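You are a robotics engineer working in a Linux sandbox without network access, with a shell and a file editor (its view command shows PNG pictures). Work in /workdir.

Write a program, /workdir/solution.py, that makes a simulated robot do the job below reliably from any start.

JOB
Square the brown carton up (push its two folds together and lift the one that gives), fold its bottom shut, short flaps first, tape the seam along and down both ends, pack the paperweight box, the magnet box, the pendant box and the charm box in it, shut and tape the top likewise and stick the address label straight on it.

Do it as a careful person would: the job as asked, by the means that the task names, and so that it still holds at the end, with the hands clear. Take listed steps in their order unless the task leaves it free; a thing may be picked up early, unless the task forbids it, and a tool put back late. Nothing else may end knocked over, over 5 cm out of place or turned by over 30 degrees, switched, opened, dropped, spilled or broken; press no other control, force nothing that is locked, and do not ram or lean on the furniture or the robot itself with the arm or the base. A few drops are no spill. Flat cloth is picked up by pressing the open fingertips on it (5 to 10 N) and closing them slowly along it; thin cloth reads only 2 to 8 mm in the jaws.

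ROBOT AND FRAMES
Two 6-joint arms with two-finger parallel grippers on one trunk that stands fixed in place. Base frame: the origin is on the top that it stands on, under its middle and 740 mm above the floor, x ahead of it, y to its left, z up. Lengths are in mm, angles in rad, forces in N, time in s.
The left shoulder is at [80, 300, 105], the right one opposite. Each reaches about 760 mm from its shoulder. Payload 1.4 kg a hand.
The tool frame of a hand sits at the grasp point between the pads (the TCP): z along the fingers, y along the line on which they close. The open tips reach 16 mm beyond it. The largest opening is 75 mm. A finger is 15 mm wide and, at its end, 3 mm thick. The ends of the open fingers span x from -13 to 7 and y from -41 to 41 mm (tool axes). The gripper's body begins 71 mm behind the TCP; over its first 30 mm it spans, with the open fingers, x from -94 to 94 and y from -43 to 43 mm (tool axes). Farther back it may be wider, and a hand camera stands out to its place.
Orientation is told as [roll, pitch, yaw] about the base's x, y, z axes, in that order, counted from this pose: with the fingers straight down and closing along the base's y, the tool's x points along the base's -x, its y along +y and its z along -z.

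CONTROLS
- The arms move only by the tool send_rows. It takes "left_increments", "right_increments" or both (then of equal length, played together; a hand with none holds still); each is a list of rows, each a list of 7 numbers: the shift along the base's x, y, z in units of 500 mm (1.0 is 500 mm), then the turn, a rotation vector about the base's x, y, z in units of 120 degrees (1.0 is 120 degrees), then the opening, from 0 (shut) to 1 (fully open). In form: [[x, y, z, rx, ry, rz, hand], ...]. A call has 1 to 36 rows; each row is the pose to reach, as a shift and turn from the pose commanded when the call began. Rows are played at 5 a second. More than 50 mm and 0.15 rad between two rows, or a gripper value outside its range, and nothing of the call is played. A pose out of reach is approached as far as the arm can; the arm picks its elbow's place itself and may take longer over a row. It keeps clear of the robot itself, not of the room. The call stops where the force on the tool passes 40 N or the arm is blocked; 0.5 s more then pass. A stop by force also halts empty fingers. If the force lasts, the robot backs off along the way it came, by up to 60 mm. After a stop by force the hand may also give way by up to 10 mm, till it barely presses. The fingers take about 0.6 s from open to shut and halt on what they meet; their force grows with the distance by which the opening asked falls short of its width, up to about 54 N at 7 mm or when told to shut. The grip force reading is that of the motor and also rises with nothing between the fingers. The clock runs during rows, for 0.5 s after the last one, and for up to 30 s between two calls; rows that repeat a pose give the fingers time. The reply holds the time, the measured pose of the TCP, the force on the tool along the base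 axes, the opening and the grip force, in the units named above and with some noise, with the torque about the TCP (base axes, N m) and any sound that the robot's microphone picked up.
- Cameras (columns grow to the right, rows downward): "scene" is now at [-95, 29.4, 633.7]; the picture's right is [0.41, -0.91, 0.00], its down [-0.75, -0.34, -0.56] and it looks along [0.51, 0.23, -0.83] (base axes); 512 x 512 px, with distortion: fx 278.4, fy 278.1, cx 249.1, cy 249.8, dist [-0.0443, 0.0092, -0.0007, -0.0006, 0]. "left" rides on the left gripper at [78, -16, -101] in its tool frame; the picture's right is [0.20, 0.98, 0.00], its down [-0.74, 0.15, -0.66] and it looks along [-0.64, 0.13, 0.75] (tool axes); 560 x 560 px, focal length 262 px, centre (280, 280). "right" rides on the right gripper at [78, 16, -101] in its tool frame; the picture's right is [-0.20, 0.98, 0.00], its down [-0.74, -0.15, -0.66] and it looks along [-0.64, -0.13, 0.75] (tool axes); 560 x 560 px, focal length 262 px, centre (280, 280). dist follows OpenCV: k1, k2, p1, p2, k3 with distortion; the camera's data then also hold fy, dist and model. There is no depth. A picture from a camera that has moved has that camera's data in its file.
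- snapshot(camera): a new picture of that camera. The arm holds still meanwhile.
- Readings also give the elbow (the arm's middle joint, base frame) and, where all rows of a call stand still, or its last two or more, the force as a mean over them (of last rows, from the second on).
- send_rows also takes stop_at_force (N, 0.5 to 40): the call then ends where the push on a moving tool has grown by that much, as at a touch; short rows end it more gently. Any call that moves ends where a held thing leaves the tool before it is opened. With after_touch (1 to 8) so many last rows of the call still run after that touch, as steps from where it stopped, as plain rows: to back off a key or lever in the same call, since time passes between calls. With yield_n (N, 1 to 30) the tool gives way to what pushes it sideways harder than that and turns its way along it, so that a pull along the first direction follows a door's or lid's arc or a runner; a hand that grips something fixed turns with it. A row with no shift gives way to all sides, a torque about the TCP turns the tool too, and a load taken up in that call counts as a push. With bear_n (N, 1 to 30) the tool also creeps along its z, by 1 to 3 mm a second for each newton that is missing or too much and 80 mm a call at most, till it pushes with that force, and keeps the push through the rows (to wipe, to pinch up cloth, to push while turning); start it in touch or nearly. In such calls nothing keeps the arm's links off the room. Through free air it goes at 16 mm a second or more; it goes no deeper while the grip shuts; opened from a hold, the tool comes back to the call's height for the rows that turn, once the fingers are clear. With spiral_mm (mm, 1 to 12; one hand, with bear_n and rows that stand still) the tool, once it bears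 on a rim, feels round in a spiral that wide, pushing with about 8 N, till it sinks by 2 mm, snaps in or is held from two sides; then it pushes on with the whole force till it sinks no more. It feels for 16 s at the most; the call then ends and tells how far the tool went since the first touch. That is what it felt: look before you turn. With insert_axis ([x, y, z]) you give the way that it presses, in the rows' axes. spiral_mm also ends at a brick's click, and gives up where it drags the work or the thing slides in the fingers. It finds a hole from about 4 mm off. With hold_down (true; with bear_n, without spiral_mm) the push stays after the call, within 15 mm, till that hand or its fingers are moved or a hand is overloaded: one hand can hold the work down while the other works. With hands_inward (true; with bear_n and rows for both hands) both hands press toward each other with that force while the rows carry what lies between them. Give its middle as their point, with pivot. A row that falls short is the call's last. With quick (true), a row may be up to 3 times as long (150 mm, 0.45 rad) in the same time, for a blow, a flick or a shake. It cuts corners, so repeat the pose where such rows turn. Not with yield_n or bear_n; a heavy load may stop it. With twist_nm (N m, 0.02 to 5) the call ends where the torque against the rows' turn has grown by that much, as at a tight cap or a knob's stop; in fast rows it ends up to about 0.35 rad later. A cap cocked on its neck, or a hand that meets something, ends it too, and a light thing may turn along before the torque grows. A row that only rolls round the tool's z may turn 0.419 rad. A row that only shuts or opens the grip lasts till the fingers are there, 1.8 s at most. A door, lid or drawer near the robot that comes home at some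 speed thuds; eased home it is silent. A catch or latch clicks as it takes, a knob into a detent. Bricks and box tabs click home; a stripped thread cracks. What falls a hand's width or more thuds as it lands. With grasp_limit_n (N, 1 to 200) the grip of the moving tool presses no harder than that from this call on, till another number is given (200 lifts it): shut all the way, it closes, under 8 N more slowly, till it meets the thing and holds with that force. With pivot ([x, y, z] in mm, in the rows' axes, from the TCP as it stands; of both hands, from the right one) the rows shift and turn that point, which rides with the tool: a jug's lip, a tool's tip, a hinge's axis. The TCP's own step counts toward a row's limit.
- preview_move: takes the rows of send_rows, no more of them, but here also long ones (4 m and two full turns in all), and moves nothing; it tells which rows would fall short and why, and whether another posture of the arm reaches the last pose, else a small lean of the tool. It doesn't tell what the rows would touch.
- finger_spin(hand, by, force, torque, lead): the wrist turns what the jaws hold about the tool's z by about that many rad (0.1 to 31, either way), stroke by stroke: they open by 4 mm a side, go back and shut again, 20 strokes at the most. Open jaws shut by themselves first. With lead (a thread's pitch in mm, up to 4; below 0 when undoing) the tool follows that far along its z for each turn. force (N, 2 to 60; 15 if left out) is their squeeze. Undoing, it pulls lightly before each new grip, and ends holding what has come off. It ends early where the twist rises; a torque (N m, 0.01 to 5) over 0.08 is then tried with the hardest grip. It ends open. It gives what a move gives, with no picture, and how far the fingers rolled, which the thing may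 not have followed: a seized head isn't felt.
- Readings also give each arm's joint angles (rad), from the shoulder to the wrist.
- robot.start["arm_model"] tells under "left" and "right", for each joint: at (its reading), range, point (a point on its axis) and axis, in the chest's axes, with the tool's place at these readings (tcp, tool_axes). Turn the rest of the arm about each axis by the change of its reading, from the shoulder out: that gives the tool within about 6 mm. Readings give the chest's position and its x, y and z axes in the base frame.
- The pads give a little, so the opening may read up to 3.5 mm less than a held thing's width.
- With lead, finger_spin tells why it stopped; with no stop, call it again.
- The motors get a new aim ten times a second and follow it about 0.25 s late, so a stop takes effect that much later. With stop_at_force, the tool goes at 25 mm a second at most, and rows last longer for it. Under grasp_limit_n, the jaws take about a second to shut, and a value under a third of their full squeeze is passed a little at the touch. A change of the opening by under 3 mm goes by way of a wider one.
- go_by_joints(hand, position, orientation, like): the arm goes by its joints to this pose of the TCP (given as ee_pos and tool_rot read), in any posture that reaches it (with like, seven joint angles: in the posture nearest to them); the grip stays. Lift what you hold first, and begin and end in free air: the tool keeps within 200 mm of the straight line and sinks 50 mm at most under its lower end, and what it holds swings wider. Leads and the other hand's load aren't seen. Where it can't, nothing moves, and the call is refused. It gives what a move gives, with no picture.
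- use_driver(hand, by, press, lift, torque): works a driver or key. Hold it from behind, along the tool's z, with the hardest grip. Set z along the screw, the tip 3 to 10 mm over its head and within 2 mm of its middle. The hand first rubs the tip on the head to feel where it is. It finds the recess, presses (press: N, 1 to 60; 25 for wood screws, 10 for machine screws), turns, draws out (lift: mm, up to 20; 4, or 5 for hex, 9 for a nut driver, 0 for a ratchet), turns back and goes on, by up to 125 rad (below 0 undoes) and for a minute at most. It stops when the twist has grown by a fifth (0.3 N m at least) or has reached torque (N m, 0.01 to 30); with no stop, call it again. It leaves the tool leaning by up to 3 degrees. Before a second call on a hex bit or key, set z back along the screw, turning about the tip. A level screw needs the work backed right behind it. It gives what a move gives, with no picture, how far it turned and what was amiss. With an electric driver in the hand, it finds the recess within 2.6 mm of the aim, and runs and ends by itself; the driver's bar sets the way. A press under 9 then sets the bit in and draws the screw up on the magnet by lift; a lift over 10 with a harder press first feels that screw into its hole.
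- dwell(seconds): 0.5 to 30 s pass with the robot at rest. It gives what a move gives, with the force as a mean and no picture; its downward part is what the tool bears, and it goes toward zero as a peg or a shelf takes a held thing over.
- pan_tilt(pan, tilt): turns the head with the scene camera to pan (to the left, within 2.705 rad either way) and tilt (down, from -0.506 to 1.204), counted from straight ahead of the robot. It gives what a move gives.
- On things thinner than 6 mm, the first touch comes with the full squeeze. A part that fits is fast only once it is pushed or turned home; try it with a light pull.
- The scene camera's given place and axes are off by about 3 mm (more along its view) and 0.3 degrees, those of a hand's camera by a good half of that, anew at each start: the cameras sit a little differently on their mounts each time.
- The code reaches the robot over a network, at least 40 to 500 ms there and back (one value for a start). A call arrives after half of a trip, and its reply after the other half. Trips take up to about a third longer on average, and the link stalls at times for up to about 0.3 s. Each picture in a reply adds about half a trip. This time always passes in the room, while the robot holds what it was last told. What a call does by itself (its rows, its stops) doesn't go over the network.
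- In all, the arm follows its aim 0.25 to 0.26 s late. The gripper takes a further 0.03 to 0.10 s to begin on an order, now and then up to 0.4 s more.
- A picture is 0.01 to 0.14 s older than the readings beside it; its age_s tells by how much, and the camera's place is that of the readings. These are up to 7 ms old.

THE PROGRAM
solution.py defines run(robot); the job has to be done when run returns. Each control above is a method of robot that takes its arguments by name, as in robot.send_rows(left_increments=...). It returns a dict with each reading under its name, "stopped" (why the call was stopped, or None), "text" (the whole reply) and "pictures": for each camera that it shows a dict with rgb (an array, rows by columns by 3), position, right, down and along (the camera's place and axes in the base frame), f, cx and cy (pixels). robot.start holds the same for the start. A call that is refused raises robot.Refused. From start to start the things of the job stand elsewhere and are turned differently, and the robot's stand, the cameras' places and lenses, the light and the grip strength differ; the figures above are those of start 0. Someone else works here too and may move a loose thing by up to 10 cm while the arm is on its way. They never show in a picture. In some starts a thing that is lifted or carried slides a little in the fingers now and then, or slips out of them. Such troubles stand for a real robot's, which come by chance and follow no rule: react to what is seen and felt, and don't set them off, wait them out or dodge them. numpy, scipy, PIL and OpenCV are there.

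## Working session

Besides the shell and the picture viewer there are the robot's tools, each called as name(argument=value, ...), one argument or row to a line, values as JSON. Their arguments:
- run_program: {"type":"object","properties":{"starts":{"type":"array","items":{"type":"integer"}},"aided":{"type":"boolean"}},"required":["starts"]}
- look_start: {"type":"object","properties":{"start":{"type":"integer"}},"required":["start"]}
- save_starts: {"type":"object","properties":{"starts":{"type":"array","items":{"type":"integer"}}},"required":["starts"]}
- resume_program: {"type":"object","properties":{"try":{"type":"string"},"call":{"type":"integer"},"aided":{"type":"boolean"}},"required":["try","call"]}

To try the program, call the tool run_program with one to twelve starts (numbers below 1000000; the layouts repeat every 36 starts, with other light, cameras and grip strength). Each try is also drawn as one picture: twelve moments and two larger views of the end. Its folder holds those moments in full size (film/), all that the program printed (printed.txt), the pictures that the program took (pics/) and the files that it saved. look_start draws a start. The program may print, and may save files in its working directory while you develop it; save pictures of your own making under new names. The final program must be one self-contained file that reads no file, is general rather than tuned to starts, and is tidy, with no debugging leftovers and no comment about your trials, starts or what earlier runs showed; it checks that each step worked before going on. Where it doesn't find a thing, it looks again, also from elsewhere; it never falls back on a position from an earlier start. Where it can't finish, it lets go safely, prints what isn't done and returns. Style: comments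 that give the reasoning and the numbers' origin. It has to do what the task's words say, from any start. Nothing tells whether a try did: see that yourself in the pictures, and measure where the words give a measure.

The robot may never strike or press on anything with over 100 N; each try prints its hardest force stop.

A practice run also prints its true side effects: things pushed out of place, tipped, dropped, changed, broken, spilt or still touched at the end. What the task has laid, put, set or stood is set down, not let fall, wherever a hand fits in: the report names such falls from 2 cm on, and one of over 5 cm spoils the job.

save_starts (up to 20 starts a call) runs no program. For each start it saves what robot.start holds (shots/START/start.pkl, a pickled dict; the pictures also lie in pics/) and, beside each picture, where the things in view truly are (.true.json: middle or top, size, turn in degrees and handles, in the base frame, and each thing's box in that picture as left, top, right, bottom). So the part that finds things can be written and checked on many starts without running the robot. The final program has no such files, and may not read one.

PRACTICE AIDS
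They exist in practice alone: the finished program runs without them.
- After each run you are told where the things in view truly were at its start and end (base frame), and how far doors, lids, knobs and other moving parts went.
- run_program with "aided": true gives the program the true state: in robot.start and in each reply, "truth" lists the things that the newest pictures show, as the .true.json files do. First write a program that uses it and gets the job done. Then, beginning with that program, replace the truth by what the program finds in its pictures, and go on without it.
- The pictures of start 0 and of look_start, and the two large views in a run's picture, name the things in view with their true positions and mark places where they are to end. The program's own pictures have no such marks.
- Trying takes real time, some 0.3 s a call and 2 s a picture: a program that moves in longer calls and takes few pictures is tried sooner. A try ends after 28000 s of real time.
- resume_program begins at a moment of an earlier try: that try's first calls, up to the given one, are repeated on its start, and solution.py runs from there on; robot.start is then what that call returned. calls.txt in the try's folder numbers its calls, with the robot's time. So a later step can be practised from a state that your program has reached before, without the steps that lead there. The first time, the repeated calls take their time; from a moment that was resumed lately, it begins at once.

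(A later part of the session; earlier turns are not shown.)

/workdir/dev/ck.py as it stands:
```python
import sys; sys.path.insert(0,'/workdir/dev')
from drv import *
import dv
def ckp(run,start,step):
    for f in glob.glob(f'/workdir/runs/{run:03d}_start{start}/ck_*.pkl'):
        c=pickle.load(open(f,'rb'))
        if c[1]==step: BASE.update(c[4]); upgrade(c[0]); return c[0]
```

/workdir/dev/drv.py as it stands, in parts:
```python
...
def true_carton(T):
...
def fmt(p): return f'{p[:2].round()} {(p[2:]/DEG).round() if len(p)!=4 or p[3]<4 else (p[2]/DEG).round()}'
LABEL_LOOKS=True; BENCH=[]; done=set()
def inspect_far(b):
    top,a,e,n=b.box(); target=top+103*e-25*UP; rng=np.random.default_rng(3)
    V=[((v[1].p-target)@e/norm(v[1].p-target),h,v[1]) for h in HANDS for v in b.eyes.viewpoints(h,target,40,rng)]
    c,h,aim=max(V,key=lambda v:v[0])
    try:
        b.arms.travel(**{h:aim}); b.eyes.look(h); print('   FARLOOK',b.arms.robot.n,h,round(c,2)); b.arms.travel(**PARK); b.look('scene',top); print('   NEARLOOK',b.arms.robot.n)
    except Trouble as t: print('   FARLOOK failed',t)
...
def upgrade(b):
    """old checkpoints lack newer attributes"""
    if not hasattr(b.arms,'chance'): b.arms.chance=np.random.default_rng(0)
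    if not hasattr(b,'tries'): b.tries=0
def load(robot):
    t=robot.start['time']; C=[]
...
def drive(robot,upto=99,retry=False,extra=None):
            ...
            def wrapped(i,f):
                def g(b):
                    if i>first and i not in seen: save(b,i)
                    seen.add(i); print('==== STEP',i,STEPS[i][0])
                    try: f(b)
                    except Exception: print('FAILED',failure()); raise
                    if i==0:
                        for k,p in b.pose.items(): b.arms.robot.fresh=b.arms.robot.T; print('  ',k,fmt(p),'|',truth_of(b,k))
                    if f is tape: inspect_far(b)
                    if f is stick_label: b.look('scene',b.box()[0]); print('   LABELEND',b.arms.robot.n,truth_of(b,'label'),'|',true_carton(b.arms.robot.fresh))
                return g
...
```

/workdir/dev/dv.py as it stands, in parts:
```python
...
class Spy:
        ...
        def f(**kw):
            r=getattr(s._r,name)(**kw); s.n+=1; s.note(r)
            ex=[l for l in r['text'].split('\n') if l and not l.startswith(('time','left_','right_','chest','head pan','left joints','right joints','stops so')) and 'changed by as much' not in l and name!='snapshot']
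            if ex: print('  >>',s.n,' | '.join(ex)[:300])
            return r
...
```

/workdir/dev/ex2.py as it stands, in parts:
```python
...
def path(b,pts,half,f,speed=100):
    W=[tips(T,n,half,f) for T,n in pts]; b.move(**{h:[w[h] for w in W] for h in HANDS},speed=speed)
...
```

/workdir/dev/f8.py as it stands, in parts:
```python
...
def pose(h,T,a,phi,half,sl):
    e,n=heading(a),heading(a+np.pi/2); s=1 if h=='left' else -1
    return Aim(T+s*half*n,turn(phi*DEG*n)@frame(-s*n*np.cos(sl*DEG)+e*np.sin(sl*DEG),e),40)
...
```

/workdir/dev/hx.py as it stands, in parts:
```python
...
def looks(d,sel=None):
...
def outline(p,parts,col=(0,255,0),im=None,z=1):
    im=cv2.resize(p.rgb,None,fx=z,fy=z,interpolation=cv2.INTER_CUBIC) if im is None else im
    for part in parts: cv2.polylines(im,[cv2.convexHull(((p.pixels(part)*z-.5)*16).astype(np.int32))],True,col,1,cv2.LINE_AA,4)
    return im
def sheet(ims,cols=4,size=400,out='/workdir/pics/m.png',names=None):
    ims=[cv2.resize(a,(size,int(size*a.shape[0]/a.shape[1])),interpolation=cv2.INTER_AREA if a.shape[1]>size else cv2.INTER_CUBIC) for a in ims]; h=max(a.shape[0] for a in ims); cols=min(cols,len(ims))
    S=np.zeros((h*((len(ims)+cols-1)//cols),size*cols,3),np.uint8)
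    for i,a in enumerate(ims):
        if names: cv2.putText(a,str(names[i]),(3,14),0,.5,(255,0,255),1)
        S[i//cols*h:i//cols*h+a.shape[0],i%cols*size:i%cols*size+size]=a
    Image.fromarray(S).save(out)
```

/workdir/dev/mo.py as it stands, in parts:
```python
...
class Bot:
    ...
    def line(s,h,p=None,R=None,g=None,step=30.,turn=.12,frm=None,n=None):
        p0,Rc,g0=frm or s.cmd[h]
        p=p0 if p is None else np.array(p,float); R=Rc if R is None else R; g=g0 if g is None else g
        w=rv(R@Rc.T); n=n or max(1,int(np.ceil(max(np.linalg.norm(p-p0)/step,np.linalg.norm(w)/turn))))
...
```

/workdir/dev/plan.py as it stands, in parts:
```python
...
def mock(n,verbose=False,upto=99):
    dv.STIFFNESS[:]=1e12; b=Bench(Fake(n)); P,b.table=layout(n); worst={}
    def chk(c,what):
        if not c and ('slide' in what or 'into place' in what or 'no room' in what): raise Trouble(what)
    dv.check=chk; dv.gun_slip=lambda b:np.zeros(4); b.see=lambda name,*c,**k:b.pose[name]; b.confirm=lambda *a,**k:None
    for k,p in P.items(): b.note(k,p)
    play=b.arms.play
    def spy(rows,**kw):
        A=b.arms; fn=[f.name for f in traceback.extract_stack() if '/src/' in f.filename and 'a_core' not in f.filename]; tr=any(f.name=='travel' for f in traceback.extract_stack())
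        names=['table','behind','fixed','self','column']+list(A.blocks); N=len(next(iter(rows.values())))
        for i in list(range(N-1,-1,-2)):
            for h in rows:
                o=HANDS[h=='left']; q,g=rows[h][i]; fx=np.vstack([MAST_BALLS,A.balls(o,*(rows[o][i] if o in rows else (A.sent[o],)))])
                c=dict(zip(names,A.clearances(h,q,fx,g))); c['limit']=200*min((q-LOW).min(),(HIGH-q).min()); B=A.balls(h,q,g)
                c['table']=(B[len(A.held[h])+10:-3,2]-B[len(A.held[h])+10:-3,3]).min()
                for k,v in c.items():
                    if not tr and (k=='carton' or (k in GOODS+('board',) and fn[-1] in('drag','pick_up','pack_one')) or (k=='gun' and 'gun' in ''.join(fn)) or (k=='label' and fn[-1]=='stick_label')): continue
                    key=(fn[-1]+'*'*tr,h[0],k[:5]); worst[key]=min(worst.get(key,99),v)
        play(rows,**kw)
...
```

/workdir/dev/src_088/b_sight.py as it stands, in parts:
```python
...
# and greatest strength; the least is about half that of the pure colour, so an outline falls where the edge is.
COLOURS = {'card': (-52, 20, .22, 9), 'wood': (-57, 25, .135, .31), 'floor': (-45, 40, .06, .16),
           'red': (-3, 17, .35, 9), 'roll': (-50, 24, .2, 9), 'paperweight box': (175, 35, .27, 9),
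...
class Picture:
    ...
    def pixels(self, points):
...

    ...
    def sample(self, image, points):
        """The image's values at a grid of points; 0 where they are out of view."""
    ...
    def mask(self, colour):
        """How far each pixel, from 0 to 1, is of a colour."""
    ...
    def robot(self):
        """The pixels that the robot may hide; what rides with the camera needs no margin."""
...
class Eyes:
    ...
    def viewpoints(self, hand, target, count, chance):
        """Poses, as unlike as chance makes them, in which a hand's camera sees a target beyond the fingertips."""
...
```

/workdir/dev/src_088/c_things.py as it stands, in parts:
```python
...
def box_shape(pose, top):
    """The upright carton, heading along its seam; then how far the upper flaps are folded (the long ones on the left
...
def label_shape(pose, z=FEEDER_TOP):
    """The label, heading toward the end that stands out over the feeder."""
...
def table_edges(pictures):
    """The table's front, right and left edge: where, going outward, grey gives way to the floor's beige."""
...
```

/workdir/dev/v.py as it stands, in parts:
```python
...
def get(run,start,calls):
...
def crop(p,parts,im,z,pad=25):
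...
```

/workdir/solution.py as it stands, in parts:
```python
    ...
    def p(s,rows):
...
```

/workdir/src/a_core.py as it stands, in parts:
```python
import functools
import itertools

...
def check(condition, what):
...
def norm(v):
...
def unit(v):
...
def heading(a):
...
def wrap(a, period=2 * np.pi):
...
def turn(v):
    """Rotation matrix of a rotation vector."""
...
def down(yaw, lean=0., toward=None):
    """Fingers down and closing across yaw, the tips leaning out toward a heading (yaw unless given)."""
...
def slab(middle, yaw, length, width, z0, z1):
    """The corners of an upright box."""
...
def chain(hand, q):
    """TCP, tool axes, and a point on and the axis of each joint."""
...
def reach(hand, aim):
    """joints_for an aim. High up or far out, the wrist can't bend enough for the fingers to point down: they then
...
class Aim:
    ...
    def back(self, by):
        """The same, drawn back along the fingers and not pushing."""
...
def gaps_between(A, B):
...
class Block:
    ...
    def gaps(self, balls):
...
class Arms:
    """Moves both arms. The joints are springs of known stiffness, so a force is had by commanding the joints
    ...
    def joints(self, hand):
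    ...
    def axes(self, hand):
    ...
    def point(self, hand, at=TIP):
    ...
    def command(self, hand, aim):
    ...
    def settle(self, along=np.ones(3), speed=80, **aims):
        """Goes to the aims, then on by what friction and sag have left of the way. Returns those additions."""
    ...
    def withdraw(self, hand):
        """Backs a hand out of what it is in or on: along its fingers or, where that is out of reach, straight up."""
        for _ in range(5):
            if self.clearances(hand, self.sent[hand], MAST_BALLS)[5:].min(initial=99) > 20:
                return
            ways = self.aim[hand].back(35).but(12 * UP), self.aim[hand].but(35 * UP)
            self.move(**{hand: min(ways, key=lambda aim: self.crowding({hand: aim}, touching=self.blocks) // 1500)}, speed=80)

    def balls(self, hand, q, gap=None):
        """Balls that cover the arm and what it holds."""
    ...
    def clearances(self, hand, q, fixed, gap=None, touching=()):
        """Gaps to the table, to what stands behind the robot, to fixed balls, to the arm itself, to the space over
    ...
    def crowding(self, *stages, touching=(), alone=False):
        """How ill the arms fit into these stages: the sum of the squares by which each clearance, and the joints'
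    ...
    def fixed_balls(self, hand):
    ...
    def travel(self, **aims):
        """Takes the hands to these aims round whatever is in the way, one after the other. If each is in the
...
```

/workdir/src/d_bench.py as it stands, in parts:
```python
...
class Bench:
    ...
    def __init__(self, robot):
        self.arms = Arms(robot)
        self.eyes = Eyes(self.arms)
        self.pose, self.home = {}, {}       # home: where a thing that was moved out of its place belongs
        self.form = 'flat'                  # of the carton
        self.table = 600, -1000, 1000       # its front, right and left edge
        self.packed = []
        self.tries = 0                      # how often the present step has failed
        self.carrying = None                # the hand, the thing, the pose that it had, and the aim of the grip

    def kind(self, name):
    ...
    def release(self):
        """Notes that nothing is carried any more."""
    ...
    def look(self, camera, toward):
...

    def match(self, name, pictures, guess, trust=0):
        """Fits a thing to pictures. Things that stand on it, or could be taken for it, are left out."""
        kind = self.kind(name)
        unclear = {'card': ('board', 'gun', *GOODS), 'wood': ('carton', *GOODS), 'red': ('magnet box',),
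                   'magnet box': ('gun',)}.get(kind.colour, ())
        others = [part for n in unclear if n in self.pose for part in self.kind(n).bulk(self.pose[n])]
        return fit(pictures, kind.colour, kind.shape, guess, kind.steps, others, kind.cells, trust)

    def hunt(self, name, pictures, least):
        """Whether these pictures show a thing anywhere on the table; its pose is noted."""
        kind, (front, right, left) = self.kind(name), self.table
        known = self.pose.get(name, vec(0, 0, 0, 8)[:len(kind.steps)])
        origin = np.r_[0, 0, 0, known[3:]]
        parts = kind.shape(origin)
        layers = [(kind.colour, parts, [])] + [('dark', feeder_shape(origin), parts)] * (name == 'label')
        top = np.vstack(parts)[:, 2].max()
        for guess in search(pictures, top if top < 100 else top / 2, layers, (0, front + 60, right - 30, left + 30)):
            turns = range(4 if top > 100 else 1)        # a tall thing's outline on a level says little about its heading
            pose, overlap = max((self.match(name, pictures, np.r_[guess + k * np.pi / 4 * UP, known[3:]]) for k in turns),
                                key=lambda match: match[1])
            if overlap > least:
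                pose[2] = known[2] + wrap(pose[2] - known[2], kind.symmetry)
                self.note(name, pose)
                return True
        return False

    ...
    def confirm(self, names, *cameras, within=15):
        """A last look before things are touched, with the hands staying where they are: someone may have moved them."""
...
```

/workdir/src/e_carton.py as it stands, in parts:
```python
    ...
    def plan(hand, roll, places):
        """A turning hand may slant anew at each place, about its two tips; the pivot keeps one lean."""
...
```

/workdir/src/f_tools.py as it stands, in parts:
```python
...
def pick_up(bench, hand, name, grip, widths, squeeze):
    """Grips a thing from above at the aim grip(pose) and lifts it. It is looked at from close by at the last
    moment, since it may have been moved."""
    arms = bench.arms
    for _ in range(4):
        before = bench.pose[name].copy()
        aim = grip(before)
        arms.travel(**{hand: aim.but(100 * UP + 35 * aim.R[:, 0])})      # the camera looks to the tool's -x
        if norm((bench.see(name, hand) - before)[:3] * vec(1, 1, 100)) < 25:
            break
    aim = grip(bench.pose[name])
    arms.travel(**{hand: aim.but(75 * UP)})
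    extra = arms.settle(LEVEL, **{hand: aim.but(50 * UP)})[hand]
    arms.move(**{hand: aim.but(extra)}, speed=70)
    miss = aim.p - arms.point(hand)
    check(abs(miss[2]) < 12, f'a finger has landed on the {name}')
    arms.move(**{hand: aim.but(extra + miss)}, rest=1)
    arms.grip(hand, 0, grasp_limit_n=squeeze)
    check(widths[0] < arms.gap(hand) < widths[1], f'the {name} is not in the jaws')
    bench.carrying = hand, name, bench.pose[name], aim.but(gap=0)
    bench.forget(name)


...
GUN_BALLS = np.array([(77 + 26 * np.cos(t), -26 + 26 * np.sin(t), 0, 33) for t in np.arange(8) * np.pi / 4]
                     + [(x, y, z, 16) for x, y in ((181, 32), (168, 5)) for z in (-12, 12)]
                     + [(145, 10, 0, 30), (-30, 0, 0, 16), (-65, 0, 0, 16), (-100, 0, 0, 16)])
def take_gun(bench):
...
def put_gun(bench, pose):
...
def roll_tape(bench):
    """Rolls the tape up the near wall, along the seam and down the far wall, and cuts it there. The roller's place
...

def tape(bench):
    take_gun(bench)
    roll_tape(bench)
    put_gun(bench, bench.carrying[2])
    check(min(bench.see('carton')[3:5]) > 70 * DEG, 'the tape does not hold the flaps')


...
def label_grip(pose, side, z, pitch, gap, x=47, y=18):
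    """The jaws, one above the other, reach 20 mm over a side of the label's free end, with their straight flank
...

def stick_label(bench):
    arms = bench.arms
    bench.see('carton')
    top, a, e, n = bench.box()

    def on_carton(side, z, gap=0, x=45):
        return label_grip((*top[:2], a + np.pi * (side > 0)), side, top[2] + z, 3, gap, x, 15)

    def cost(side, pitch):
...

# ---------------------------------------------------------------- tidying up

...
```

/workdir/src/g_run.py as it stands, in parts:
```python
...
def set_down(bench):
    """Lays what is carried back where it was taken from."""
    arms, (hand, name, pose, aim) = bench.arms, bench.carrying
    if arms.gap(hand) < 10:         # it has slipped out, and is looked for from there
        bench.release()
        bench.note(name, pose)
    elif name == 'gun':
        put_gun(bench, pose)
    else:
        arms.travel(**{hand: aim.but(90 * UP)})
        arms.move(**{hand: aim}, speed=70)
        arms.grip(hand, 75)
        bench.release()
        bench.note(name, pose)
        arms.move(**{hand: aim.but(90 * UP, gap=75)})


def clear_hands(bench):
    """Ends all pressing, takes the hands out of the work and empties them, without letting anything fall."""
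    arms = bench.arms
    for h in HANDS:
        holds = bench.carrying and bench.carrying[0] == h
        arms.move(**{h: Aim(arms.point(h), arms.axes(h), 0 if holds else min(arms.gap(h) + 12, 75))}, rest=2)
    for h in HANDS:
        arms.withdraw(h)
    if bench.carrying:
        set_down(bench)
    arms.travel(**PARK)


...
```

View /workdir/pics/m.png

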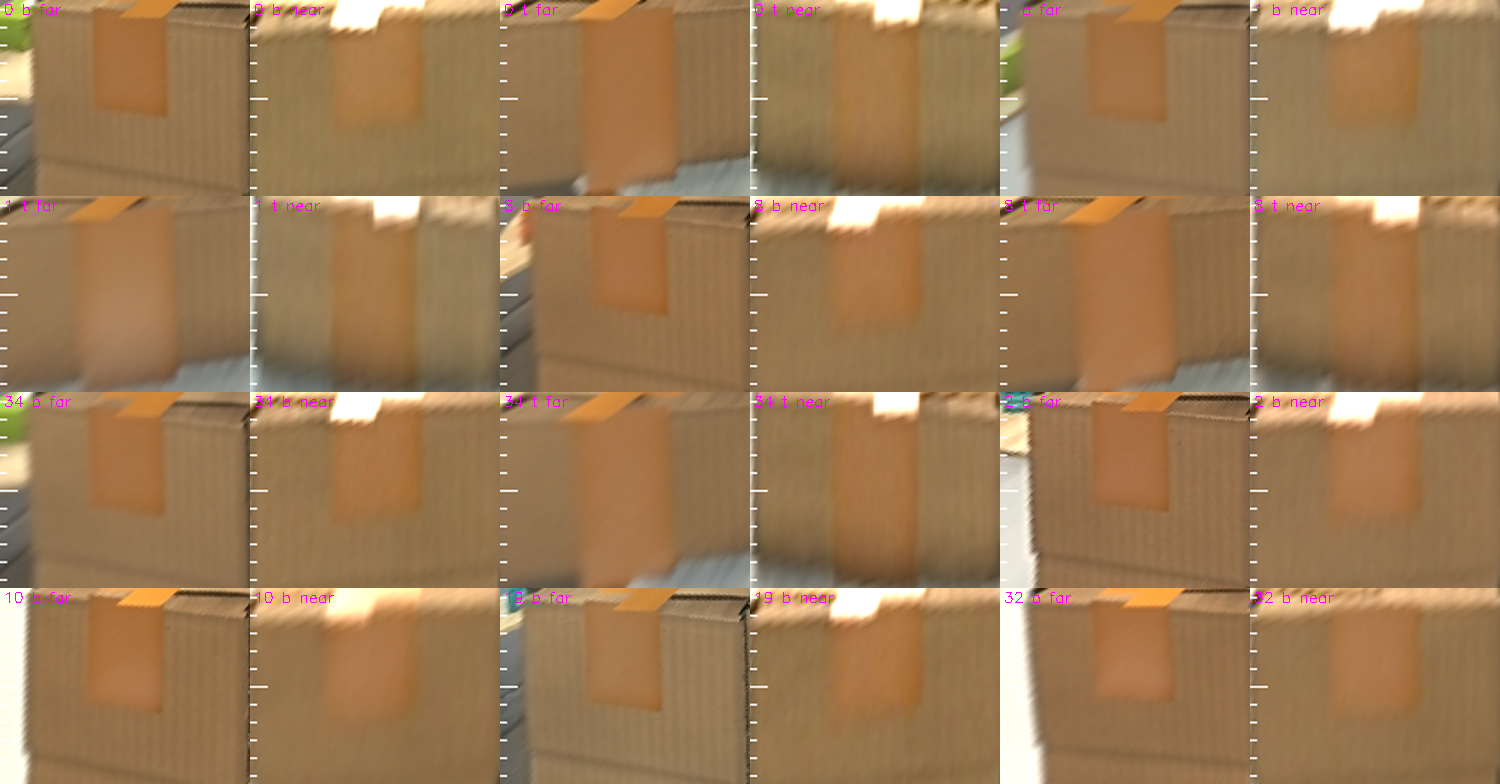

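```bash
cd /workdir; for s in 0 1 8 34; do grep -E "SEE stick_label|LABELEND" runs/088_start$s/log.txt | cut -c1-150; done; grep -h "^   label" runs/088_start*/log.txt; python dev/v.py 88 0 430,431,441,442,448,449,454,455,472 2>&1 | tail -1; cat > /tmp/v3.py <<'EOF'
import sys; sys.path.insert(0,'/workdir/dev')
from v import *
L=get(88,0,(430,431,440,441,442,444,445,448,449,454,455,472))
print([(p.n,p.camera) for p in L])
L=[p for p in L if p.n in(430,431,441,442,448,449,454,472)]
sheet([p.rgb if p.camera!='scene' or p.n==430 else p.rgb[120:340,130:350].copy() for p in L],cols=4,size=380,names=[f'{p.n} {p.camera}' for p in L])
EOF
python /tmp/v3.py
```

```text
426 SEE stick_label:271 carton [296. -16.] [11. 88. 88. 90.  2.] ov 0.95 | true [296. -16.  52.] a=11 ez=[ -0.  -0. 100.] th=87 bt=90 fb=90 ft=90 lt=9
431 SEE stick_label:285 label [318. 680.] [-11.] ov 0.90 | true [318.0, 682.0, 75.0] 81.0 tilt 0
   LABELEND 472 [295.0, -21.0, 105.0] -76.0 tilt 0 | [296. -17.  52.] a=11 ez=[ -0.  -0. 100.] th=87 bt=90 ft=90 rt=91
439 SEE stick_label:271 carton [297. -22.] [10. 90. 89. 90.  3.] ov 0.96 | true [298. -21.  52.] a=10 ez=[ -0.  -0. 100.] th=87 bt=90 ft=90 lt=90 rt=9
444 SEE stick_label:285 label [276. 720.] [38.] ov 0.69 | true [277.0, 712.0, 75.0] 128.0 tilt 0
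   LABELEND 485 [293.0, -21.0, 105.0] -77.0 tilt 0 | [298. -21.  53.] a=10 ez=[ -1.  -0. 100.] th=87 bt=90 ft=90 rt=91
431 SEE stick_label:271 carton [295. -27.] [11. 89. 89. 90.  3.] ov 0.94 | true [296. -26.  52.] a=11 ez=[ -0.   0. 100.] th=87 bt=90 fb=90 ft=90 lt=9
436 SEE stick_label:285 label [307. 621.] [-1.] ov 0.95 | true [308.0, 623.0, 75.0] 89.0 tilt 0
   LABELEND 477 [292.0, -32.0, 105.0] -77.0 tilt 0 | [296. -27.  52.] a=11 ez=[ -0.  -0. 100.] th=87 bt=90 ft=90 rt=91
453 SEE stick_label:271 carton [297. -13.] [ 9. 89. 89. 90.  2.] ov 0.95 | true [298. -14.  52.] a=9 ez=[ -0.   0. 100.] th=87 bt=90 fb=90 ft=90 lt=90
458 SEE stick_label:285 label [230. 680.] [-16.] ov 0.87 | true [231.0, 680.0, 75.0] 75.0 tilt 0
   LABELEND 499 [291.0, -20.0, 105.0] -79.0 tilt 0 | [298. -14.  52.] a=9 ez=[ -0.  -0. 100.] th=87 bt=90 ft=90 rt=91
   label [319. 684.] [-10.] | [318.0, 682.0, 75.0] 81.0 tilt 0
   label [279. 709.] [38.] | [277.0, 712.0, 75.0] 128.0 tilt 0
   label [332. 148.] [15.] | [331.0, 150.0, 75.0] 105.0 tilt 0
   label [309. 125.] [-0.] | [308.0, 125.0, 75.0] 90.0 tilt 0
   label [241. 585.] [-14.] | [242.0, 586.0, 75.0] 76.0 tilt 0
   label [320. 659.] [30.] | [319.0, 660.0, 75.0] 121.0 tilt 0
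   label [229. 629.] [-33.] | [230.0, 631.0, 75.0] 58.0 tilt 0
   label [240. 289.] [-25.] | [239.0, 286.0, 75.0] 65.0 tilt 0
   label [323. 151.] [-0.] | [324.0, 153.0, 75.0] 90.0 tilt 0
   label [232. 678.] [-16.] | [231.0, 680.0, 75.0] 75.0 tilt 0
   label [256. 676.] [-1.] | [258.0, 675.0, 75.0] 90.0 tilt 0
   label [307. 624.] [-1.] | [308.0, 623.0, 75.0] 89.0 tilt 0
[(430, 'scene'), (431, 'left'), (441, 'scene'), (442, 'left'), (444, 'scene'), (445, 'left'), (448, 'scene'), (449, 'left'), (454, 'scene'), (455, 'left'), (472, 'scene')]
```

View /workdir/pics/m.png

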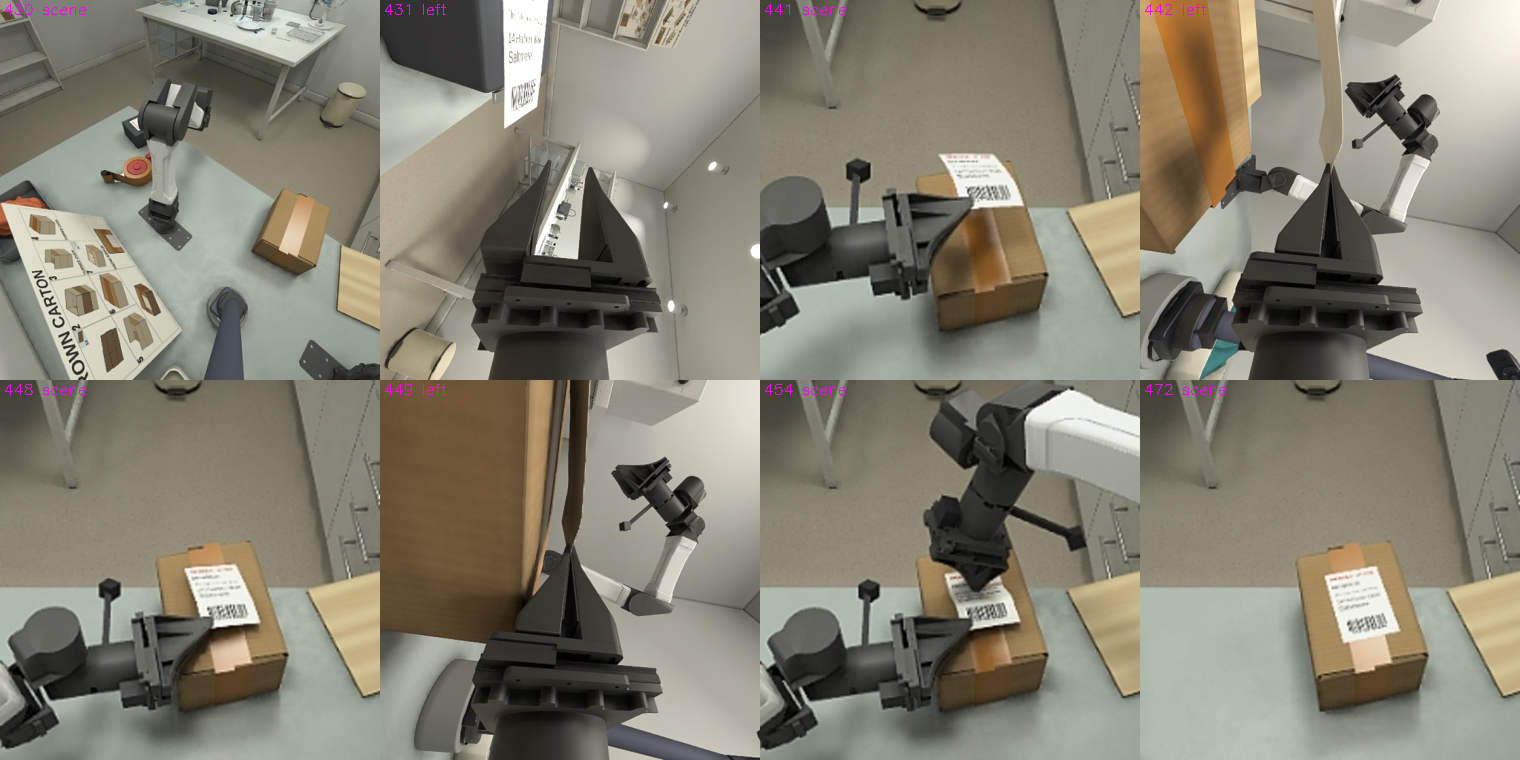

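```bash
cd /workdir; cat > /tmp/s3.py <<'EOF'
import sys; sys.path.insert(0,'/workdir/dev')
from v import *
from ck import ckp
import re
def hang(x,z):
    # pose + slope
    return [np.array([at(x,s*57*np.cos(x[3]),t*38,z+(s-1)*57*np.sin(x[3])) for s in(-1,1) for t in(-1,1)])]
for s in (0,1,8,34):
    t=open(f'/workdir/runs/088_start{s}/log.txt').read(); N=[int(x)-1 for x in re.findall(r'LABEL (\d+)',t)][:3]; E=int(re.findall(r'LABELEND (\d+)',t)[0])
    b=ckp(88,s,13); top,a,e,n=b.box()
    for p in get(88,s,N+[E]):
        tip=p.tool['left'][0]+p.tool['left'][1]@TIP; T=p.all['address label']
        if p.n==E: x,ov=fit([p],'white',lambda x:label_shape(x,BODY+1),vec(*top[:2],a+np.pi),(1,1,.02),cells=(8,4,2))
        else: x,ov=fit([p],'white',lambda x:hang(x,tip[2]+2),vec(*top[:2],a+np.pi,.35),(1,1,.02,.04),cells=(8,4,2))
        print(s,p.n,x[:2].round(),(x[2:]/DEG).round(1),round(ov,2),'| true',T['centre'],T['yaw']+270,T['tilt'],'carton',round(a/DEG,1))
    A=b.arms
    for side in(1,-1):
        L=label_grip((*top[:2], a + np.pi * (side > 0)), side, top[2] + 22, 3, 0, 45, 15)
        for yaw,lean,x in((90,25,35),(90,35,35),(90,45,35),(90+side*20,35,38),(90-side*20,35,38),(90+side*35,35,38)):
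          for gap in(30,):
            Rr=Aim(top + side * x * e, down(a + yaw*DEG, lean * DEG), gap, -7 * UP, vec(7, 0, 16))
            B={h:A.balls(h,A.command(h,k),k.gap) for h,k in(('left',L),('right',Rr))}; G=gaps_between(B['left'],B['right']); i,j=np.unravel_index(G.argmin(),G.shape)
            if s==0: print('    ',side,yaw,lean,round(G.min()),i,j,round(reach('right',Rr)[1],2),round(reach('left',L)[1],2))
EOF
python /tmp/s3.py; cat > /tmp/s4.py <<'EOF'
import sys; sys.path.insert(0,'/workdir/dev')
import plan; from plan import *
move=Arms.move
def m(s,left=None,right=None,**k):
    move(s,left,right,**k)
    fn=[f.name+':'+str(f.lineno) for f in traceback.extract_stack() if '/src/' in f.filename and 'a_core' not in f.filename][-1]
    if sys.argv[2] in fn:
        B={h:s.balls(h,s.sent[h]) for h in HANDS}; G=gaps_between(B['left'],B['right']); print(fn,round(G.min()),np.unravel_index(G.argmin(),G.shape),s.point('left').round(),s.point('right').round())
Arms.move=m
mock(int(sys.argv[1]),False)
EOF
python /tmp/s4.py 0 stick_label | grep stick_label: | tail -11 | sed 's/np.int64//g'
```

```text
0 441 [294. -16.] [192.9   5.3] 0.98 | true [301.0, -17.0, 188.0] 194.0 22 carton 11.0
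0 444 [294. -17.] [191.8   8. ] 0.99 | true [300.0, -17.0, 142.0] 194.0 20 carton 11.0
0 448 [295. -19.] [191.7   4.3] 0.99 | true [300.0, -21.0, 118.0] 193.0 15 carton 11.0
0 472 [294. -21.] [194.] 0.88 | true [295.0, -21.0, 105.0] 194.0 0 carton 11.0
     1 90 25 34 0 2 0.41 0.01
     1 90 35 39 0 2 0.55 0.01
     1 90 45 45 0 2 0.68 0.01
     1 110 35 51 0 3 0.24 0.01
     1 70 35 32 0 2 0.76 0.01
     1 125 35 49 0 3 0.1 0.01
     -1 90 25 45 5 7 0.51 0.37
     -1 90 35 52 5 7 0.64 0.37
     -1 90 45 59 5 7 0.78 0.37
     -1 70 35 58 5 8 0.82 0.37
     -1 110 35 44 5 7 0.4 0.37
     -1 55 35 59 5 8 0.89 0.37
1 454 [292. -19.] [189.5   8.8] 0.98 | true [296.0, -18.0, 185.0] 191.0 22 carton 10.1
1 457 [289. -20.] [188.3   8.7] 0.97 | true [294.0, -19.0, 140.0] 191.0 22 carton 10.1
1 461 [293. -21.] [189.    3.9] 0.98 | true [297.0, -21.0, 117.0] 191.0 14 carton 10.1
1 485 [291. -22.] [192.5] 0.84 | true [293.0, -21.0, 105.0] 193.0 0 carton 10.1
8 446 [291. -30.] [191.6   7. ] 0.98 | true [298.0, -29.0, 188.0] 193.0 22 carton 11.1
8 449 [290. -31.] [190.9   7.6] 0.98 | true [296.0, -31.0, 143.0] 193.0 21 carton 11.1
8 453 [292. -31.] [191.1   2.3] 0.98 | true [296.0, -31.0, 117.0] 193.0 13 carton 11.1
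8 477 [291. -33.] [193.2] 0.88 | true [292.0, -32.0, 105.0] 193.0 0 carton 11.1
34 468 [292. -13.] [190.6   2. ] 0.98 | true [300.0, -15.0, 186.0] 191.0 22 carton 9.0
34 471 [294. -16.] [189.6   8.7] 0.99 | true [299.0, -16.0, 143.0] 191.0 20 carton 9.0
34 475 [292. -19.] [189.1   3.8] 0.99 | true [296.0, -20.0, 117.0] 191.0 14 carton 9.0
34 499 [290. -21.] [191.4] 0.87 | true [291.0, -20.0, 105.0] 191.0 0 carton 9.0Traceback (most recent call last):
  File "/tmp/s4.py", line 10, in <module>
    mock(int(sys.argv[1]),False)
    ~~~~^^^^^^^^^^^^^^^^^^^^^^^^
  File "/workdir/dev/plan.py", line 55, in mock
    b.arms.play=play; b.arms.move(**PARK,by_joints=True); b.arms.play=spy; out=[]; t0=time.process_time()
                      ~~~~~~~~~~~^^^^^^^^^^^^^^^^^^^^^^^
  File "/tmp/s4.py", line 6, in m
    fn=[f.name+':'+str(f.lineno) for f in traceback.extract_stack() if '/src/' in f.filename and 'a_core' not in f.filename][-1]
       ~~~~~~~~~~~~~~~~~~~~~~~~~~~~~~~~~~~~~~~~~~~~~~~~~~~~~~~~~~~~~~~~~~~~~~~~~~~~~~~~~~~~~~~~~~~~~~~~~~~~~~~~~~~~~~~~~~~~~^^^^
IndexError: list index out of range
```

```bash
cd /workdir; sed -i "s/and 'a_core' not in f.filename\]\[-1\]/and 'a_core' not in f.filename][-1:]; fn=''.join(fn)/" /tmp/s4.py; python /tmp/s4.py 0 stick_label | grep stick_label: | tail -11 | sed 's/np.int64//g';  python /tmp/s4.py 0 roll_tape | grep roll_tape: | head -22 | sed 's/np.int64//g' | awk '$2<25'
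```

```text
stick_label:305 60 ((0), (0)) [248. -27. 125.] [327. -15. 157.]
stick_label:306 43 ((0), (2)) [248. -27. 125.] [327. -15. 107.]
stick_label:307 40 ((0), (2)) [248. -27. 125.] [327. -15. 107.]
stick_label:308 65 ((0), (15)) [204. -18. 205.] [327. -15. 107.]
stick_label:310 40 ((0), (15)) [204. -18. 205.] [303. -21. 107.]
stick_label:310 15 ((0), (15)) [204. -18. 205.] [279. -28. 107.]
stick_label:310 -8 ((0), (15)) [204. -18. 205.] [255. -34. 107.]
stick_label:311 22 ((0), (2)) [204. -18. 205.] [255. -34. 177.]
stick_label:312 57 ((15), (4)) [307.  52. 181.] [255. -34. 177.]
stick_label:312 291 ((28), (15)) [330. 420. 230.] [255. -34. 177.]
stick_label:312 464 ((28), (28)) [330. 420. 230.] [ 330. -420.  230.]
roll_tape:170 8 ((7), (14)) [420. -13. 356.] [248. -68. 204.]
roll_tape:171 5 ((7), (14)) [420. -13. 356.] [248. -68. 174.]
```

```bash
cd /workdir; cat > /tmp/s5.py <<'EOF'
import sys; sys.path.insert(0,'/workdir/dev')
from v import *
from ck import ckp
b=ckp(88,4,1); print(b.table,{k:fmt(v) for k,v in b.pose.items()})
L=looks('/workdir/runs/088_start4',lambda m:m['camera']=='scene' and m['n']<30)[:6]
ims=[]
for p in L[2:6:3]:
    ims+=[p.rgb,(np.dstack([p.mask('wood'),p.mask('floor'),p.mask('table')])*255).astype(np.uint8)]
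sheet([i[100:380,120:400].copy() for i in ims],cols=4,size=380)
EOF
python /tmp/s5.py
```

```text
(np.int64(400), np.int64(-360), np.int64(925)) {'gun': '[191. 534.] [-179.]', 'label': '[256. 676.] [-1.]', 'paperweight box': '[162. -94.] [1. 0.]', 'magnet box': '[ 161. -194.] [-6.  0.]', 'pendant box': '[260. -95.] [-1.  0.]', 'charm box': '[ 263. -195.] [2. 0.]', 'board': '[550. -82.] [43.]', 'carton': '[225. 282.] [90.]'}
```

View /workdir/pics/m.png

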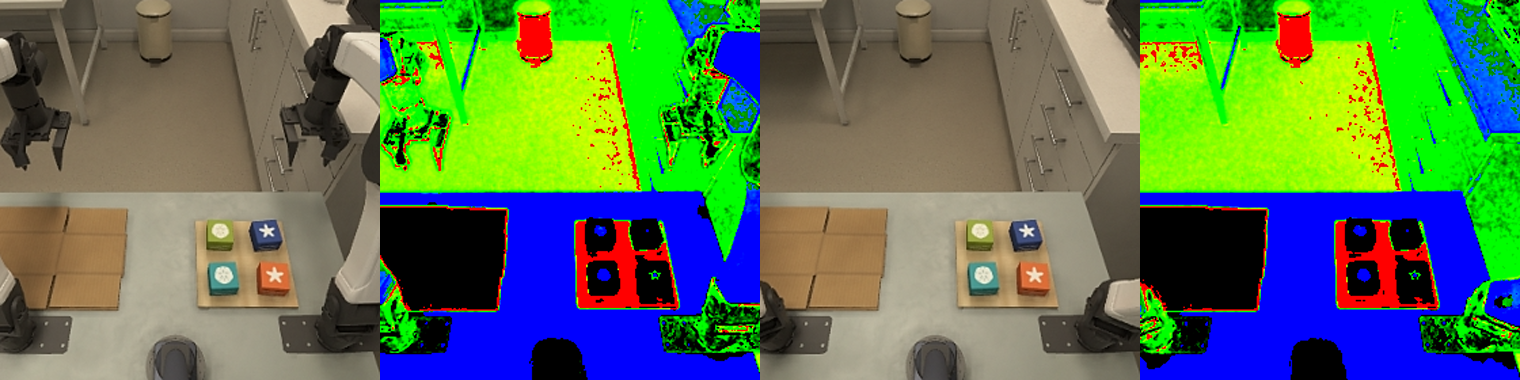

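```bash
cd /workdir; cat > /tmp/e4.py <<'EOF'
import sys; sys.path.insert(0,'/workdir/dev')
from ed import *
R('b', "'floor': (-45, 40, .06, .16),", "'floor': (-45, 40, .06, .19),")
R('d', """        return fit(pictures, kind.colour, kind.shape, guess""", """        if name == 'board':     # in warm light the floor has the same colour
            front, right, left = self.table
            others += [slab(p, 0, 400, 400, 0, 0) for p in ((front + 195, guess[1]), (guess[0], right - 195), (guess[0], left + 195))]
        return fit(pictures, kind.colour, kind.shape, guess""")
R('d', "(0, front + 60, right - 30, left + 30)", "(0, front, right, left)")
R('d', "            if overlap > least:\n", "            if overlap > least and pose[0] < front and right < pose[1] < left:\n")
old=open('/workdir/src/f_tools.py').read()
i=old.index("def stick_label(bench):"); j=old.index("# ---------------------------------------------------------------- tidying up")
new=old[:i]+'''def over_carton(bench, side, z, gap=0, x=45):
    """The left hand holding the label z mm over the middle of the carton's top, along the seam."""
    top, a, _, _ = bench.box()
    return label_grip((*top[:2], a + np.pi * (side > 0)), side, top[2] + z, 3, gap, x, 15)


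def hanging_label(bench, side):
    """Where the head's camera sees the label that hangs from the left hand; the last number is its droop."""
    top, a, _, _ = bench.box()
    z = bench.arms.point('left')[2]

    def shape(pose):
        return [np.array([at(pose, s * LABEL_LENGTH / 2 * np.cos(pose[3]), t * LABEL_WIDTH / 2, z + (s - 1) * LABEL_LENGTH / 2 * np.sin(pose[3]))
                          for s in (-1, 1) for t in (-1, 1)])]

    pose, overlap = fit(bench.look_at_load('left', 'scene'), 'white', shape, vec(*top[:2], a + np.pi * (side > 0), .15), (1, 1, .02, .04))
    check(overlap > .6, 'the label is not in the hand')
    return pose


def take_label(bench):
    """Pinches the label from whichever side suits the arm, lifts it off the feeder and brings it over the carton."""
    arms = bench.arms

    def cost(side, pitch):
        grip = label_grip(bench.pose['label'], side, FEEDER_TOP + 2, pitch, 30)
        aims = (grip, grip.but(-15 * grip.R[:, 0]), grip.but(-15 * grip.R[:, 0] + 50 * UP).back(45), grip.but(140 * UP),
                over_carton(bench, side, 22))
        return pitch + arms.crowding(*({'left': aim} for aim in aims), touching=('label', 'carton'), alone=True)

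    for _ in range(3):
        before = bench.pose['label'].copy()
        side, pitch = min(((s, p) for s in (1, -1) for p in (22, 30, 38, 14)), key=lambda option: cost(*option))
        arms.travel(right=PARK['right'], left=label_grip(before, side, FEEDER_TOP + 2, pitch, 30, 62).back(45).but(50 * UP))
        pose = bench.see('label', 'left').copy()
        if norm((pose - before) * vec(1, 1, 100)) < 20:
            break
    grip = label_grip(pose, side, FEEDER_TOP + 2, pitch, 30)
    extra = arms.settle(left=grip.but(15 * heading(pose[2])).back(40))['left']
    arms.move(left=grip.but(15 * heading(pose[2]) + extra * UP), speed=60)
    arms.settle(left=grip.but(extra * UP), speed=50)
    arms.grip('left', 0)
    arms.move(left=[arms.aim['left'].but(z * UP) for z in (25, 90, 140)], speed=50)
    arms.held['left'] = np.array([(30, 0, 36, 40), (60, 0, 36, 50)], float)
    bench.carrying, bench.label_side = ('left', 'label', pose, grip.but(gap=0)), side
    arms.travel(left=over_carton(bench, side, 100))
    try:
        hanging_label(bench, side)
    except Trouble:
        bench.release()
        raise
    del bench.pose['label']         # its block stays, for the feeder


def label_press(bench, x, height=0):
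    """The right fingers on the label, x mm from the middle away from the end by which it was held, or above that."""
    top, a, e, _ = bench.box()
    return Aim(top + bench.label_side * x * e + height * UP, down(a + np.pi / 2, 25 * DEG), 30, -7 * UP * (height == 0), vec(7, 0, 16))


def lay_label(bench):
    """Lines the label up by sight and lowers it. The right hand presses its far end on before the left lets go."""
    arms, side = bench.arms, bench.label_side
    top, a, _, _ = bench.box()
    aim = over_carton(bench, side, 55)
    arms.travel(right=PARK['right'], left=aim.but(45 * UP))
    extra = arms.settle(left=aim)['left']
    bench.confirm(['carton'], within=12)
    pose = hanging_label(bench, side)
    straighten = turn(wrap(a - pose[2], np.pi) * UP)

    def straight(aim):
        return aim.but(p=top * LEVEL + straighten @ (aim.p + extra - at(pose)), R=straighten @ aim.R)

    arms.move(left=[straight(aim), straight(over_carton(bench, side, 26))], speed=40)
    arms.held['left'] = NO_BALLS
    arms.travel(right=label_press(bench, 35, 50))
    arms.move(right=label_press(bench, 35), speed=50, rest=3)
    arms.grip('left', 14)
    bench.release()
    arms.move(left=[straight(over_carton(bench, side, 22, 14, 85)), over_carton(bench, side, 100, 14, 85).back(20)], speed=40)
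    arms.move(right=[label_press(bench, 35, 18), label_press(bench, 35, 50)])


def stick_label(bench):
    arms = bench.arms
    bench.see('carton')
    if 'label' in bench.pose:
        take_label(bench)
    if bench.carrying:
        lay_label(bench)
    arms.travel(left=PARK['left'], right=label_press(bench, 12, 50))
    for x in (12, -14, -40):
        arms.move(right=[label_press(bench, x, 18), label_press(bench, x)], speed=70, rest=2)
        arms.move(right=label_press(bench, x, 18))
    arms.move(right=label_press(bench, -40, 70))
    arms.travel(**PARK)
    bench.see('carton')
    top, a, _, _ = bench.box()
    pose, overlap = fit([bench.look('scene', top)], 'white', lambda pose: label_shape(pose, BODY), vec(*top[:2], a), (1, 1, .02))
    check(overlap > .6 and abs(pose[2] - a) < 10 * DEG, 'the label is not straight on the carton')


'''+old[j:]
open('/workdir/src/f_tools.py','w').write(new)
R('f', """    arms = bench.arms
    p, R = chain('left', arms.joints('left'))[:2]
    arms.held['left'] = NO_BALLS
    pictures = [bench.look(camera, p) for camera in ('left', 'scene')]
    arms.held['left'] = GUN_BALLS
    slip, overlap = fit(pictures, 'red', lambda""", """    p, R = chain('left', bench.arms.joints('left'))[:2]
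    slip, overlap = fit(bench.look_at_load('left', 'left', 'scene'), 'red', lambda""")
R('d', """    def match(self, name""", """    def look_at_load(self, hand, *cameras):
        \"\"\"Pictures in which what a hand holds doesn't count as a part of the robot.\"\"\"
        balls, self.arms.held[hand] = self.arms.held[hand], NO_BALLS
        pictures = [self.look(camera, self.arms.point(hand)) for camera in cameras]
        self.arms.held[hand] = balls
        return pictures

    def match(self, name""")
R('d', """        self.tries = 0   """, """        self.label_side = None              # from which side the label was pinched
        self.tries = 0   """)
# tape check
R('f', '''def tape(bench):
    take_gun(bench)
    roll_tape(bench)
    put_gun(bench, bench.carrying[2])
    check(min(bench.see('carton')[3:5]) > 70 * DEG, 'the tape does not hold the flaps')
''', '''def tape_shows(picture, line, across):
    """Whether there is tape all along a line of points. It is 48 mm wide, and redder than the card beside it by
    0.1 or, where it gleams, lighter."""
    log = picture.sample(picture.log, line[:, None] + vec(-44, -38, -10, 10, 38, 44)[:, None] * across)
    over = np.median(log[:, 2:4], 1) - np.median(log[:, [0, 1, 4, 5]], 1)
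    return np.maximum(over[:, 0] - over[:, 1], over[:, 0] / 2).min() > .04


def inspect_tape(bench):
    """The head sees the seam and the near wall; the hand that gets farthest round looks at the far wall."""
    arms = bench.arms
    check(min(bench.see('carton')[3:5]) > 70 * DEG, 'the tape does not hold the flaps')
    top, _, e, n = bench.box()
    near, far = (top + s * (LONG + CARD) / 2 * e - vec(22, 30, 38)[:, None] * UP for s in (-1, 1))
    picture = bench.look('scene', top)
    check(tape_shows(picture, top + np.arange(-84, 85, 21)[:, None] * e, n), 'the seam is not taped')
    check(tape_shows(picture, near, n), 'the tape does not go down the near end')
    hand, aim = max(((h, aim) for h in HANDS for _, aim in bench.eyes.viewpoints(h, far[1], 40, arms.chance)),
                    key=lambda view: unit(view[1].p - far[1]) @ e)
    arms.travel(**{hand: aim})
    picture = bench.eyes.look(hand)
    arms.travel(**PARK)
    check(tape_shows(picture, far, n), 'the tape does not go down the far end')


def tape(bench):
    take_gun(bench)
    roll_tape(bench)
    put_gun(bench, bench.carrying[2])
    inspect_tape(bench)
''')
R('g', '''def clear_hands(bench):
    """Ends all pressing, takes the hands out of the work and empties them, without letting anything fall."""
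    arms = bench.arms
    for h in HANDS:
        holds = bench.carrying and bench.carrying[0] == h
        arms.move(**{h: Aim(arms.point(h), arms.axes(h), 0 if holds else min(arms.gap(h) + 12, 75))}, rest=2)
    for h in HANDS:
        arms.withdraw(h)
    if bench.carrying:
        set_down(bench)
    arms.travel(**PARK)
''', '''def clear_hands(bench, keep=None):
    """Ends all pressing, takes the hands out of the work and empties them, without letting anything fall."""
    arms = bench.arms
    for h in HANDS:
        pinches = arms.gap(h) > arms.aim[h].gap + 1 and not (bench.carrying and bench.carrying[0] == h)
        with contextlib.suppress(Trouble):
            arms.move(**{h: Aim(arms.point(h), arms.axes(h), min(arms.gap(h) + 12, 75) if pinches else None)}, rest=2)
    for h in HANDS * 2:         # one hand may have to go before the other can
        with contextlib.suppress(Trouble):
            arms.withdraw(h)
    if bench.carrying and bench.carrying[1] != keep:
        set_down(bench)
    arms.travel(**PARK)
''')
R('g', "                    clear_hands(bench)\n                    for thing", "                    clear_hands(bench, keep='label')        # it would stick wherever it was laid\n                    for thing")
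R('g', "    if arms.gap(hand) < 10:         # it has slipped out", "    if arms.gap(hand) < 10 and name != 'label':         # it has slipped out")
R('a', "import functools\n", "import contextlib\nimport functools\n")
R('a', "            if self.clearances(hand, self.sent[hand], MAST_BALLS)[5:].min(initial=99) > 20:", "            gaps = self.clearances(hand, self.sent[hand], self.fixed_balls(hand))\n            if min(gaps[2], *gaps[5:]) > 20:")
R('/workdir/dev/drv.py', "                    if f is tape: inspect_far(b)\n", "")
R('/workdir/dev/drv.py', "LABEL_LOOKS=True", "LABEL_LOOKS=False")
R('/workdir/dev/drv.py', "    if not hasattr(b,'tries'): b.tries=0", "    if not hasattr(b,'tries'): b.tries=0\n    if not hasattr(b,'label_side'): b.label_side=None")
R('/workdir/dev/plan.py', "b.confirm=lambda *a,**k:None", "b.confirm=lambda *a,**k:None; dv.inspect_tape=lambda b:b.arms.travel(**PARK); b.look=lambda *a:None; dv.fit=lambda p,c,s,g,*a,**k:(g,1)")
EOF
python /tmp/e4.py; cat > /tmp/s6.py <<'EOF'
import sys; sys.path.insert(0,'/workdir/dev')
from v import *
from ck import ckp
import re
def val(picture,line,across):
    log = picture.sample(picture.log, line[:, None] + vec(-44, -38, -10, 10, 38, 44)[:, None] * across)
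    over = np.median(log[:, 2:4], 1) - np.median(log[:, [0, 1, 4, 5]], 1)
    return (100*np.maximum(over[:, 0] - over[:, 1], over[:, 0] / 2)).round().astype(int)
for s in (0,1,8,34,2,10,19,32):
    t=open(f'/workdir/runs/088_start{s}/log.txt').read()
    F=[int(x) for x in re.findall(r'FARLOOK (\d+)',t)]; N=[int(x) for x in re.findall(r'NEARLOOK (\d+)',t)]
    for k,(f,nn) in enumerate(zip(F,N)):
        b=ckp(88,s,(8,13)[k]); top,a,e,n=b.box(); pf,pn=get(88,s,(f,nn))
        near, far = (top + s * (LONG + CARD) / 2 * e - vec(22, 30, 38,75,85)[:, None] * UP for s in (-1, 1))
        print(s,k,val(pn,top + np.arange(-84, 85, 21)[:, None] * e, n),val(pn,near,n),val(pf,far,n))
b=ckp(88,4,1); L=looks('/workdir/runs/088_start4',lambda m:m['camera']=='scene' and m['n']<30)[:6]; print(table_edges(L)); del b.pose['board'],b.pose['carton']; print(b.hunt('board',L,.55),b.pose['board'],b.match('board',L,b.pose['board']))
EOF
python /tmp/s6.py; python dev/plan.py 0 2>&1 | cut -c1-200 | tail -4
```

```text
0 0 [16 16 16 14 13 10  8  9 12] [12 11 12  2  0] [15 14 15  1  2]
0 1 [15 16 16 14 12 11 10  8 10] [13 12 12 12 13] [14 13 14 12 15]
1 0 [19 19 19 18 16 13 10  8 10] [14 13 14  2  1] [14 13 13  1  1]
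1 1 [18 19 19 18 17 15 13 11  9] [15 15 14 14 15] [10  9  8  9 11]
8 0 [15 15 14 13 11  8  9 12 14] [13 12 11  1  0] [12 11 12  0  2]
8 1 [14 15 14 13 11 10  9  9 12] [11 11 11 11 11] [10 10  9  9 13]
34 0 [19 18 18 16 14 11  8  8 11] [12 12 12  1  0] [15 15 15  1  2]
34 1 [17 17 17 15 14 12 10  8  9] [12 12 12 11 12] [13 12 12 11 13]
2 0 [13 13 13 12 10  8  8 12 14] [11 11 11  0  0] [13 12 12  1  1]
10 0 [ 8  8 10 13 15 16 18 18 20] [10 10 10  3  0] [13 14 11  0  0]
19 0 [16 15 14 12 10  8 11 14 17] [12 12 11  1  0] [12 12 12  1  2]
32 0 [ 0 14 15 16 17 18 19 20 20] [11 10 10  2  0] [12 10 10  0  2]
(np.int64(400), np.int64(-360), np.int64(925))
True [ 211.7 -142.8   -0. ] (array([ 211.8, -142.9,   -0. ]), np.float64(0.7583510140949603))
11 shut 518 257 12 [295. -30.]  
12 tape 624 313 13 [295. -30.] roll_tape.r.fixed=5 
13 stick_label 688 345 13 [295. -30.] take_label.l.label=-16 
14 tidy_up 721 362 13 [295. 160.]  
```

```bash
cd /workdir; sed -i "s/fn\[-1\]=='stick_label'/fn[-1]=='take_label'/" dev/plan.py; cat > /tmp/s7.py <<'EOF'
import sys; sys.path.insert(0,'/workdir/dev')
from v import *
from ck import ckp
ims=[]
for s,c in((32,224),(10,247)):
    b=ckp(88,s,8); top,a,e,n=b.box(); p=get(88,s,(c,))[0]; print(fmt(b.pose['carton']),true_carton(p.all))
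    im=outline(p,box_shape(b.pose['carton'],ON_FLAPS),z=4)
    for x in (-84,84):
        for y in(-44,-10,10,44): cv2.circle(im,tuple((p.pixels(top+x*e+y*n)*4).astype(int)),2,(255,0,0),-1)
    ims.append(crop(p,box_shape(b.pose['carton'],ON_FLAPS),im,4,10))
sheet(ims,cols=2,size=500)
EOF
python /tmp/s7.py
```

```text
[296. -55.] [16. 90. 90. 90. -2.] [295. -55. 122.] a=-164 ez=[   0.    0. -100.] th=88 bb=90 fb=90 lb=90 rb=90
[299. -85.] [18. 89. 89. 90. -3.] [296. -84. 122.] a=-162 ez=[  -0.    0. -100.] th=87 bb=90 fb=90 lb=90 rb=92
```

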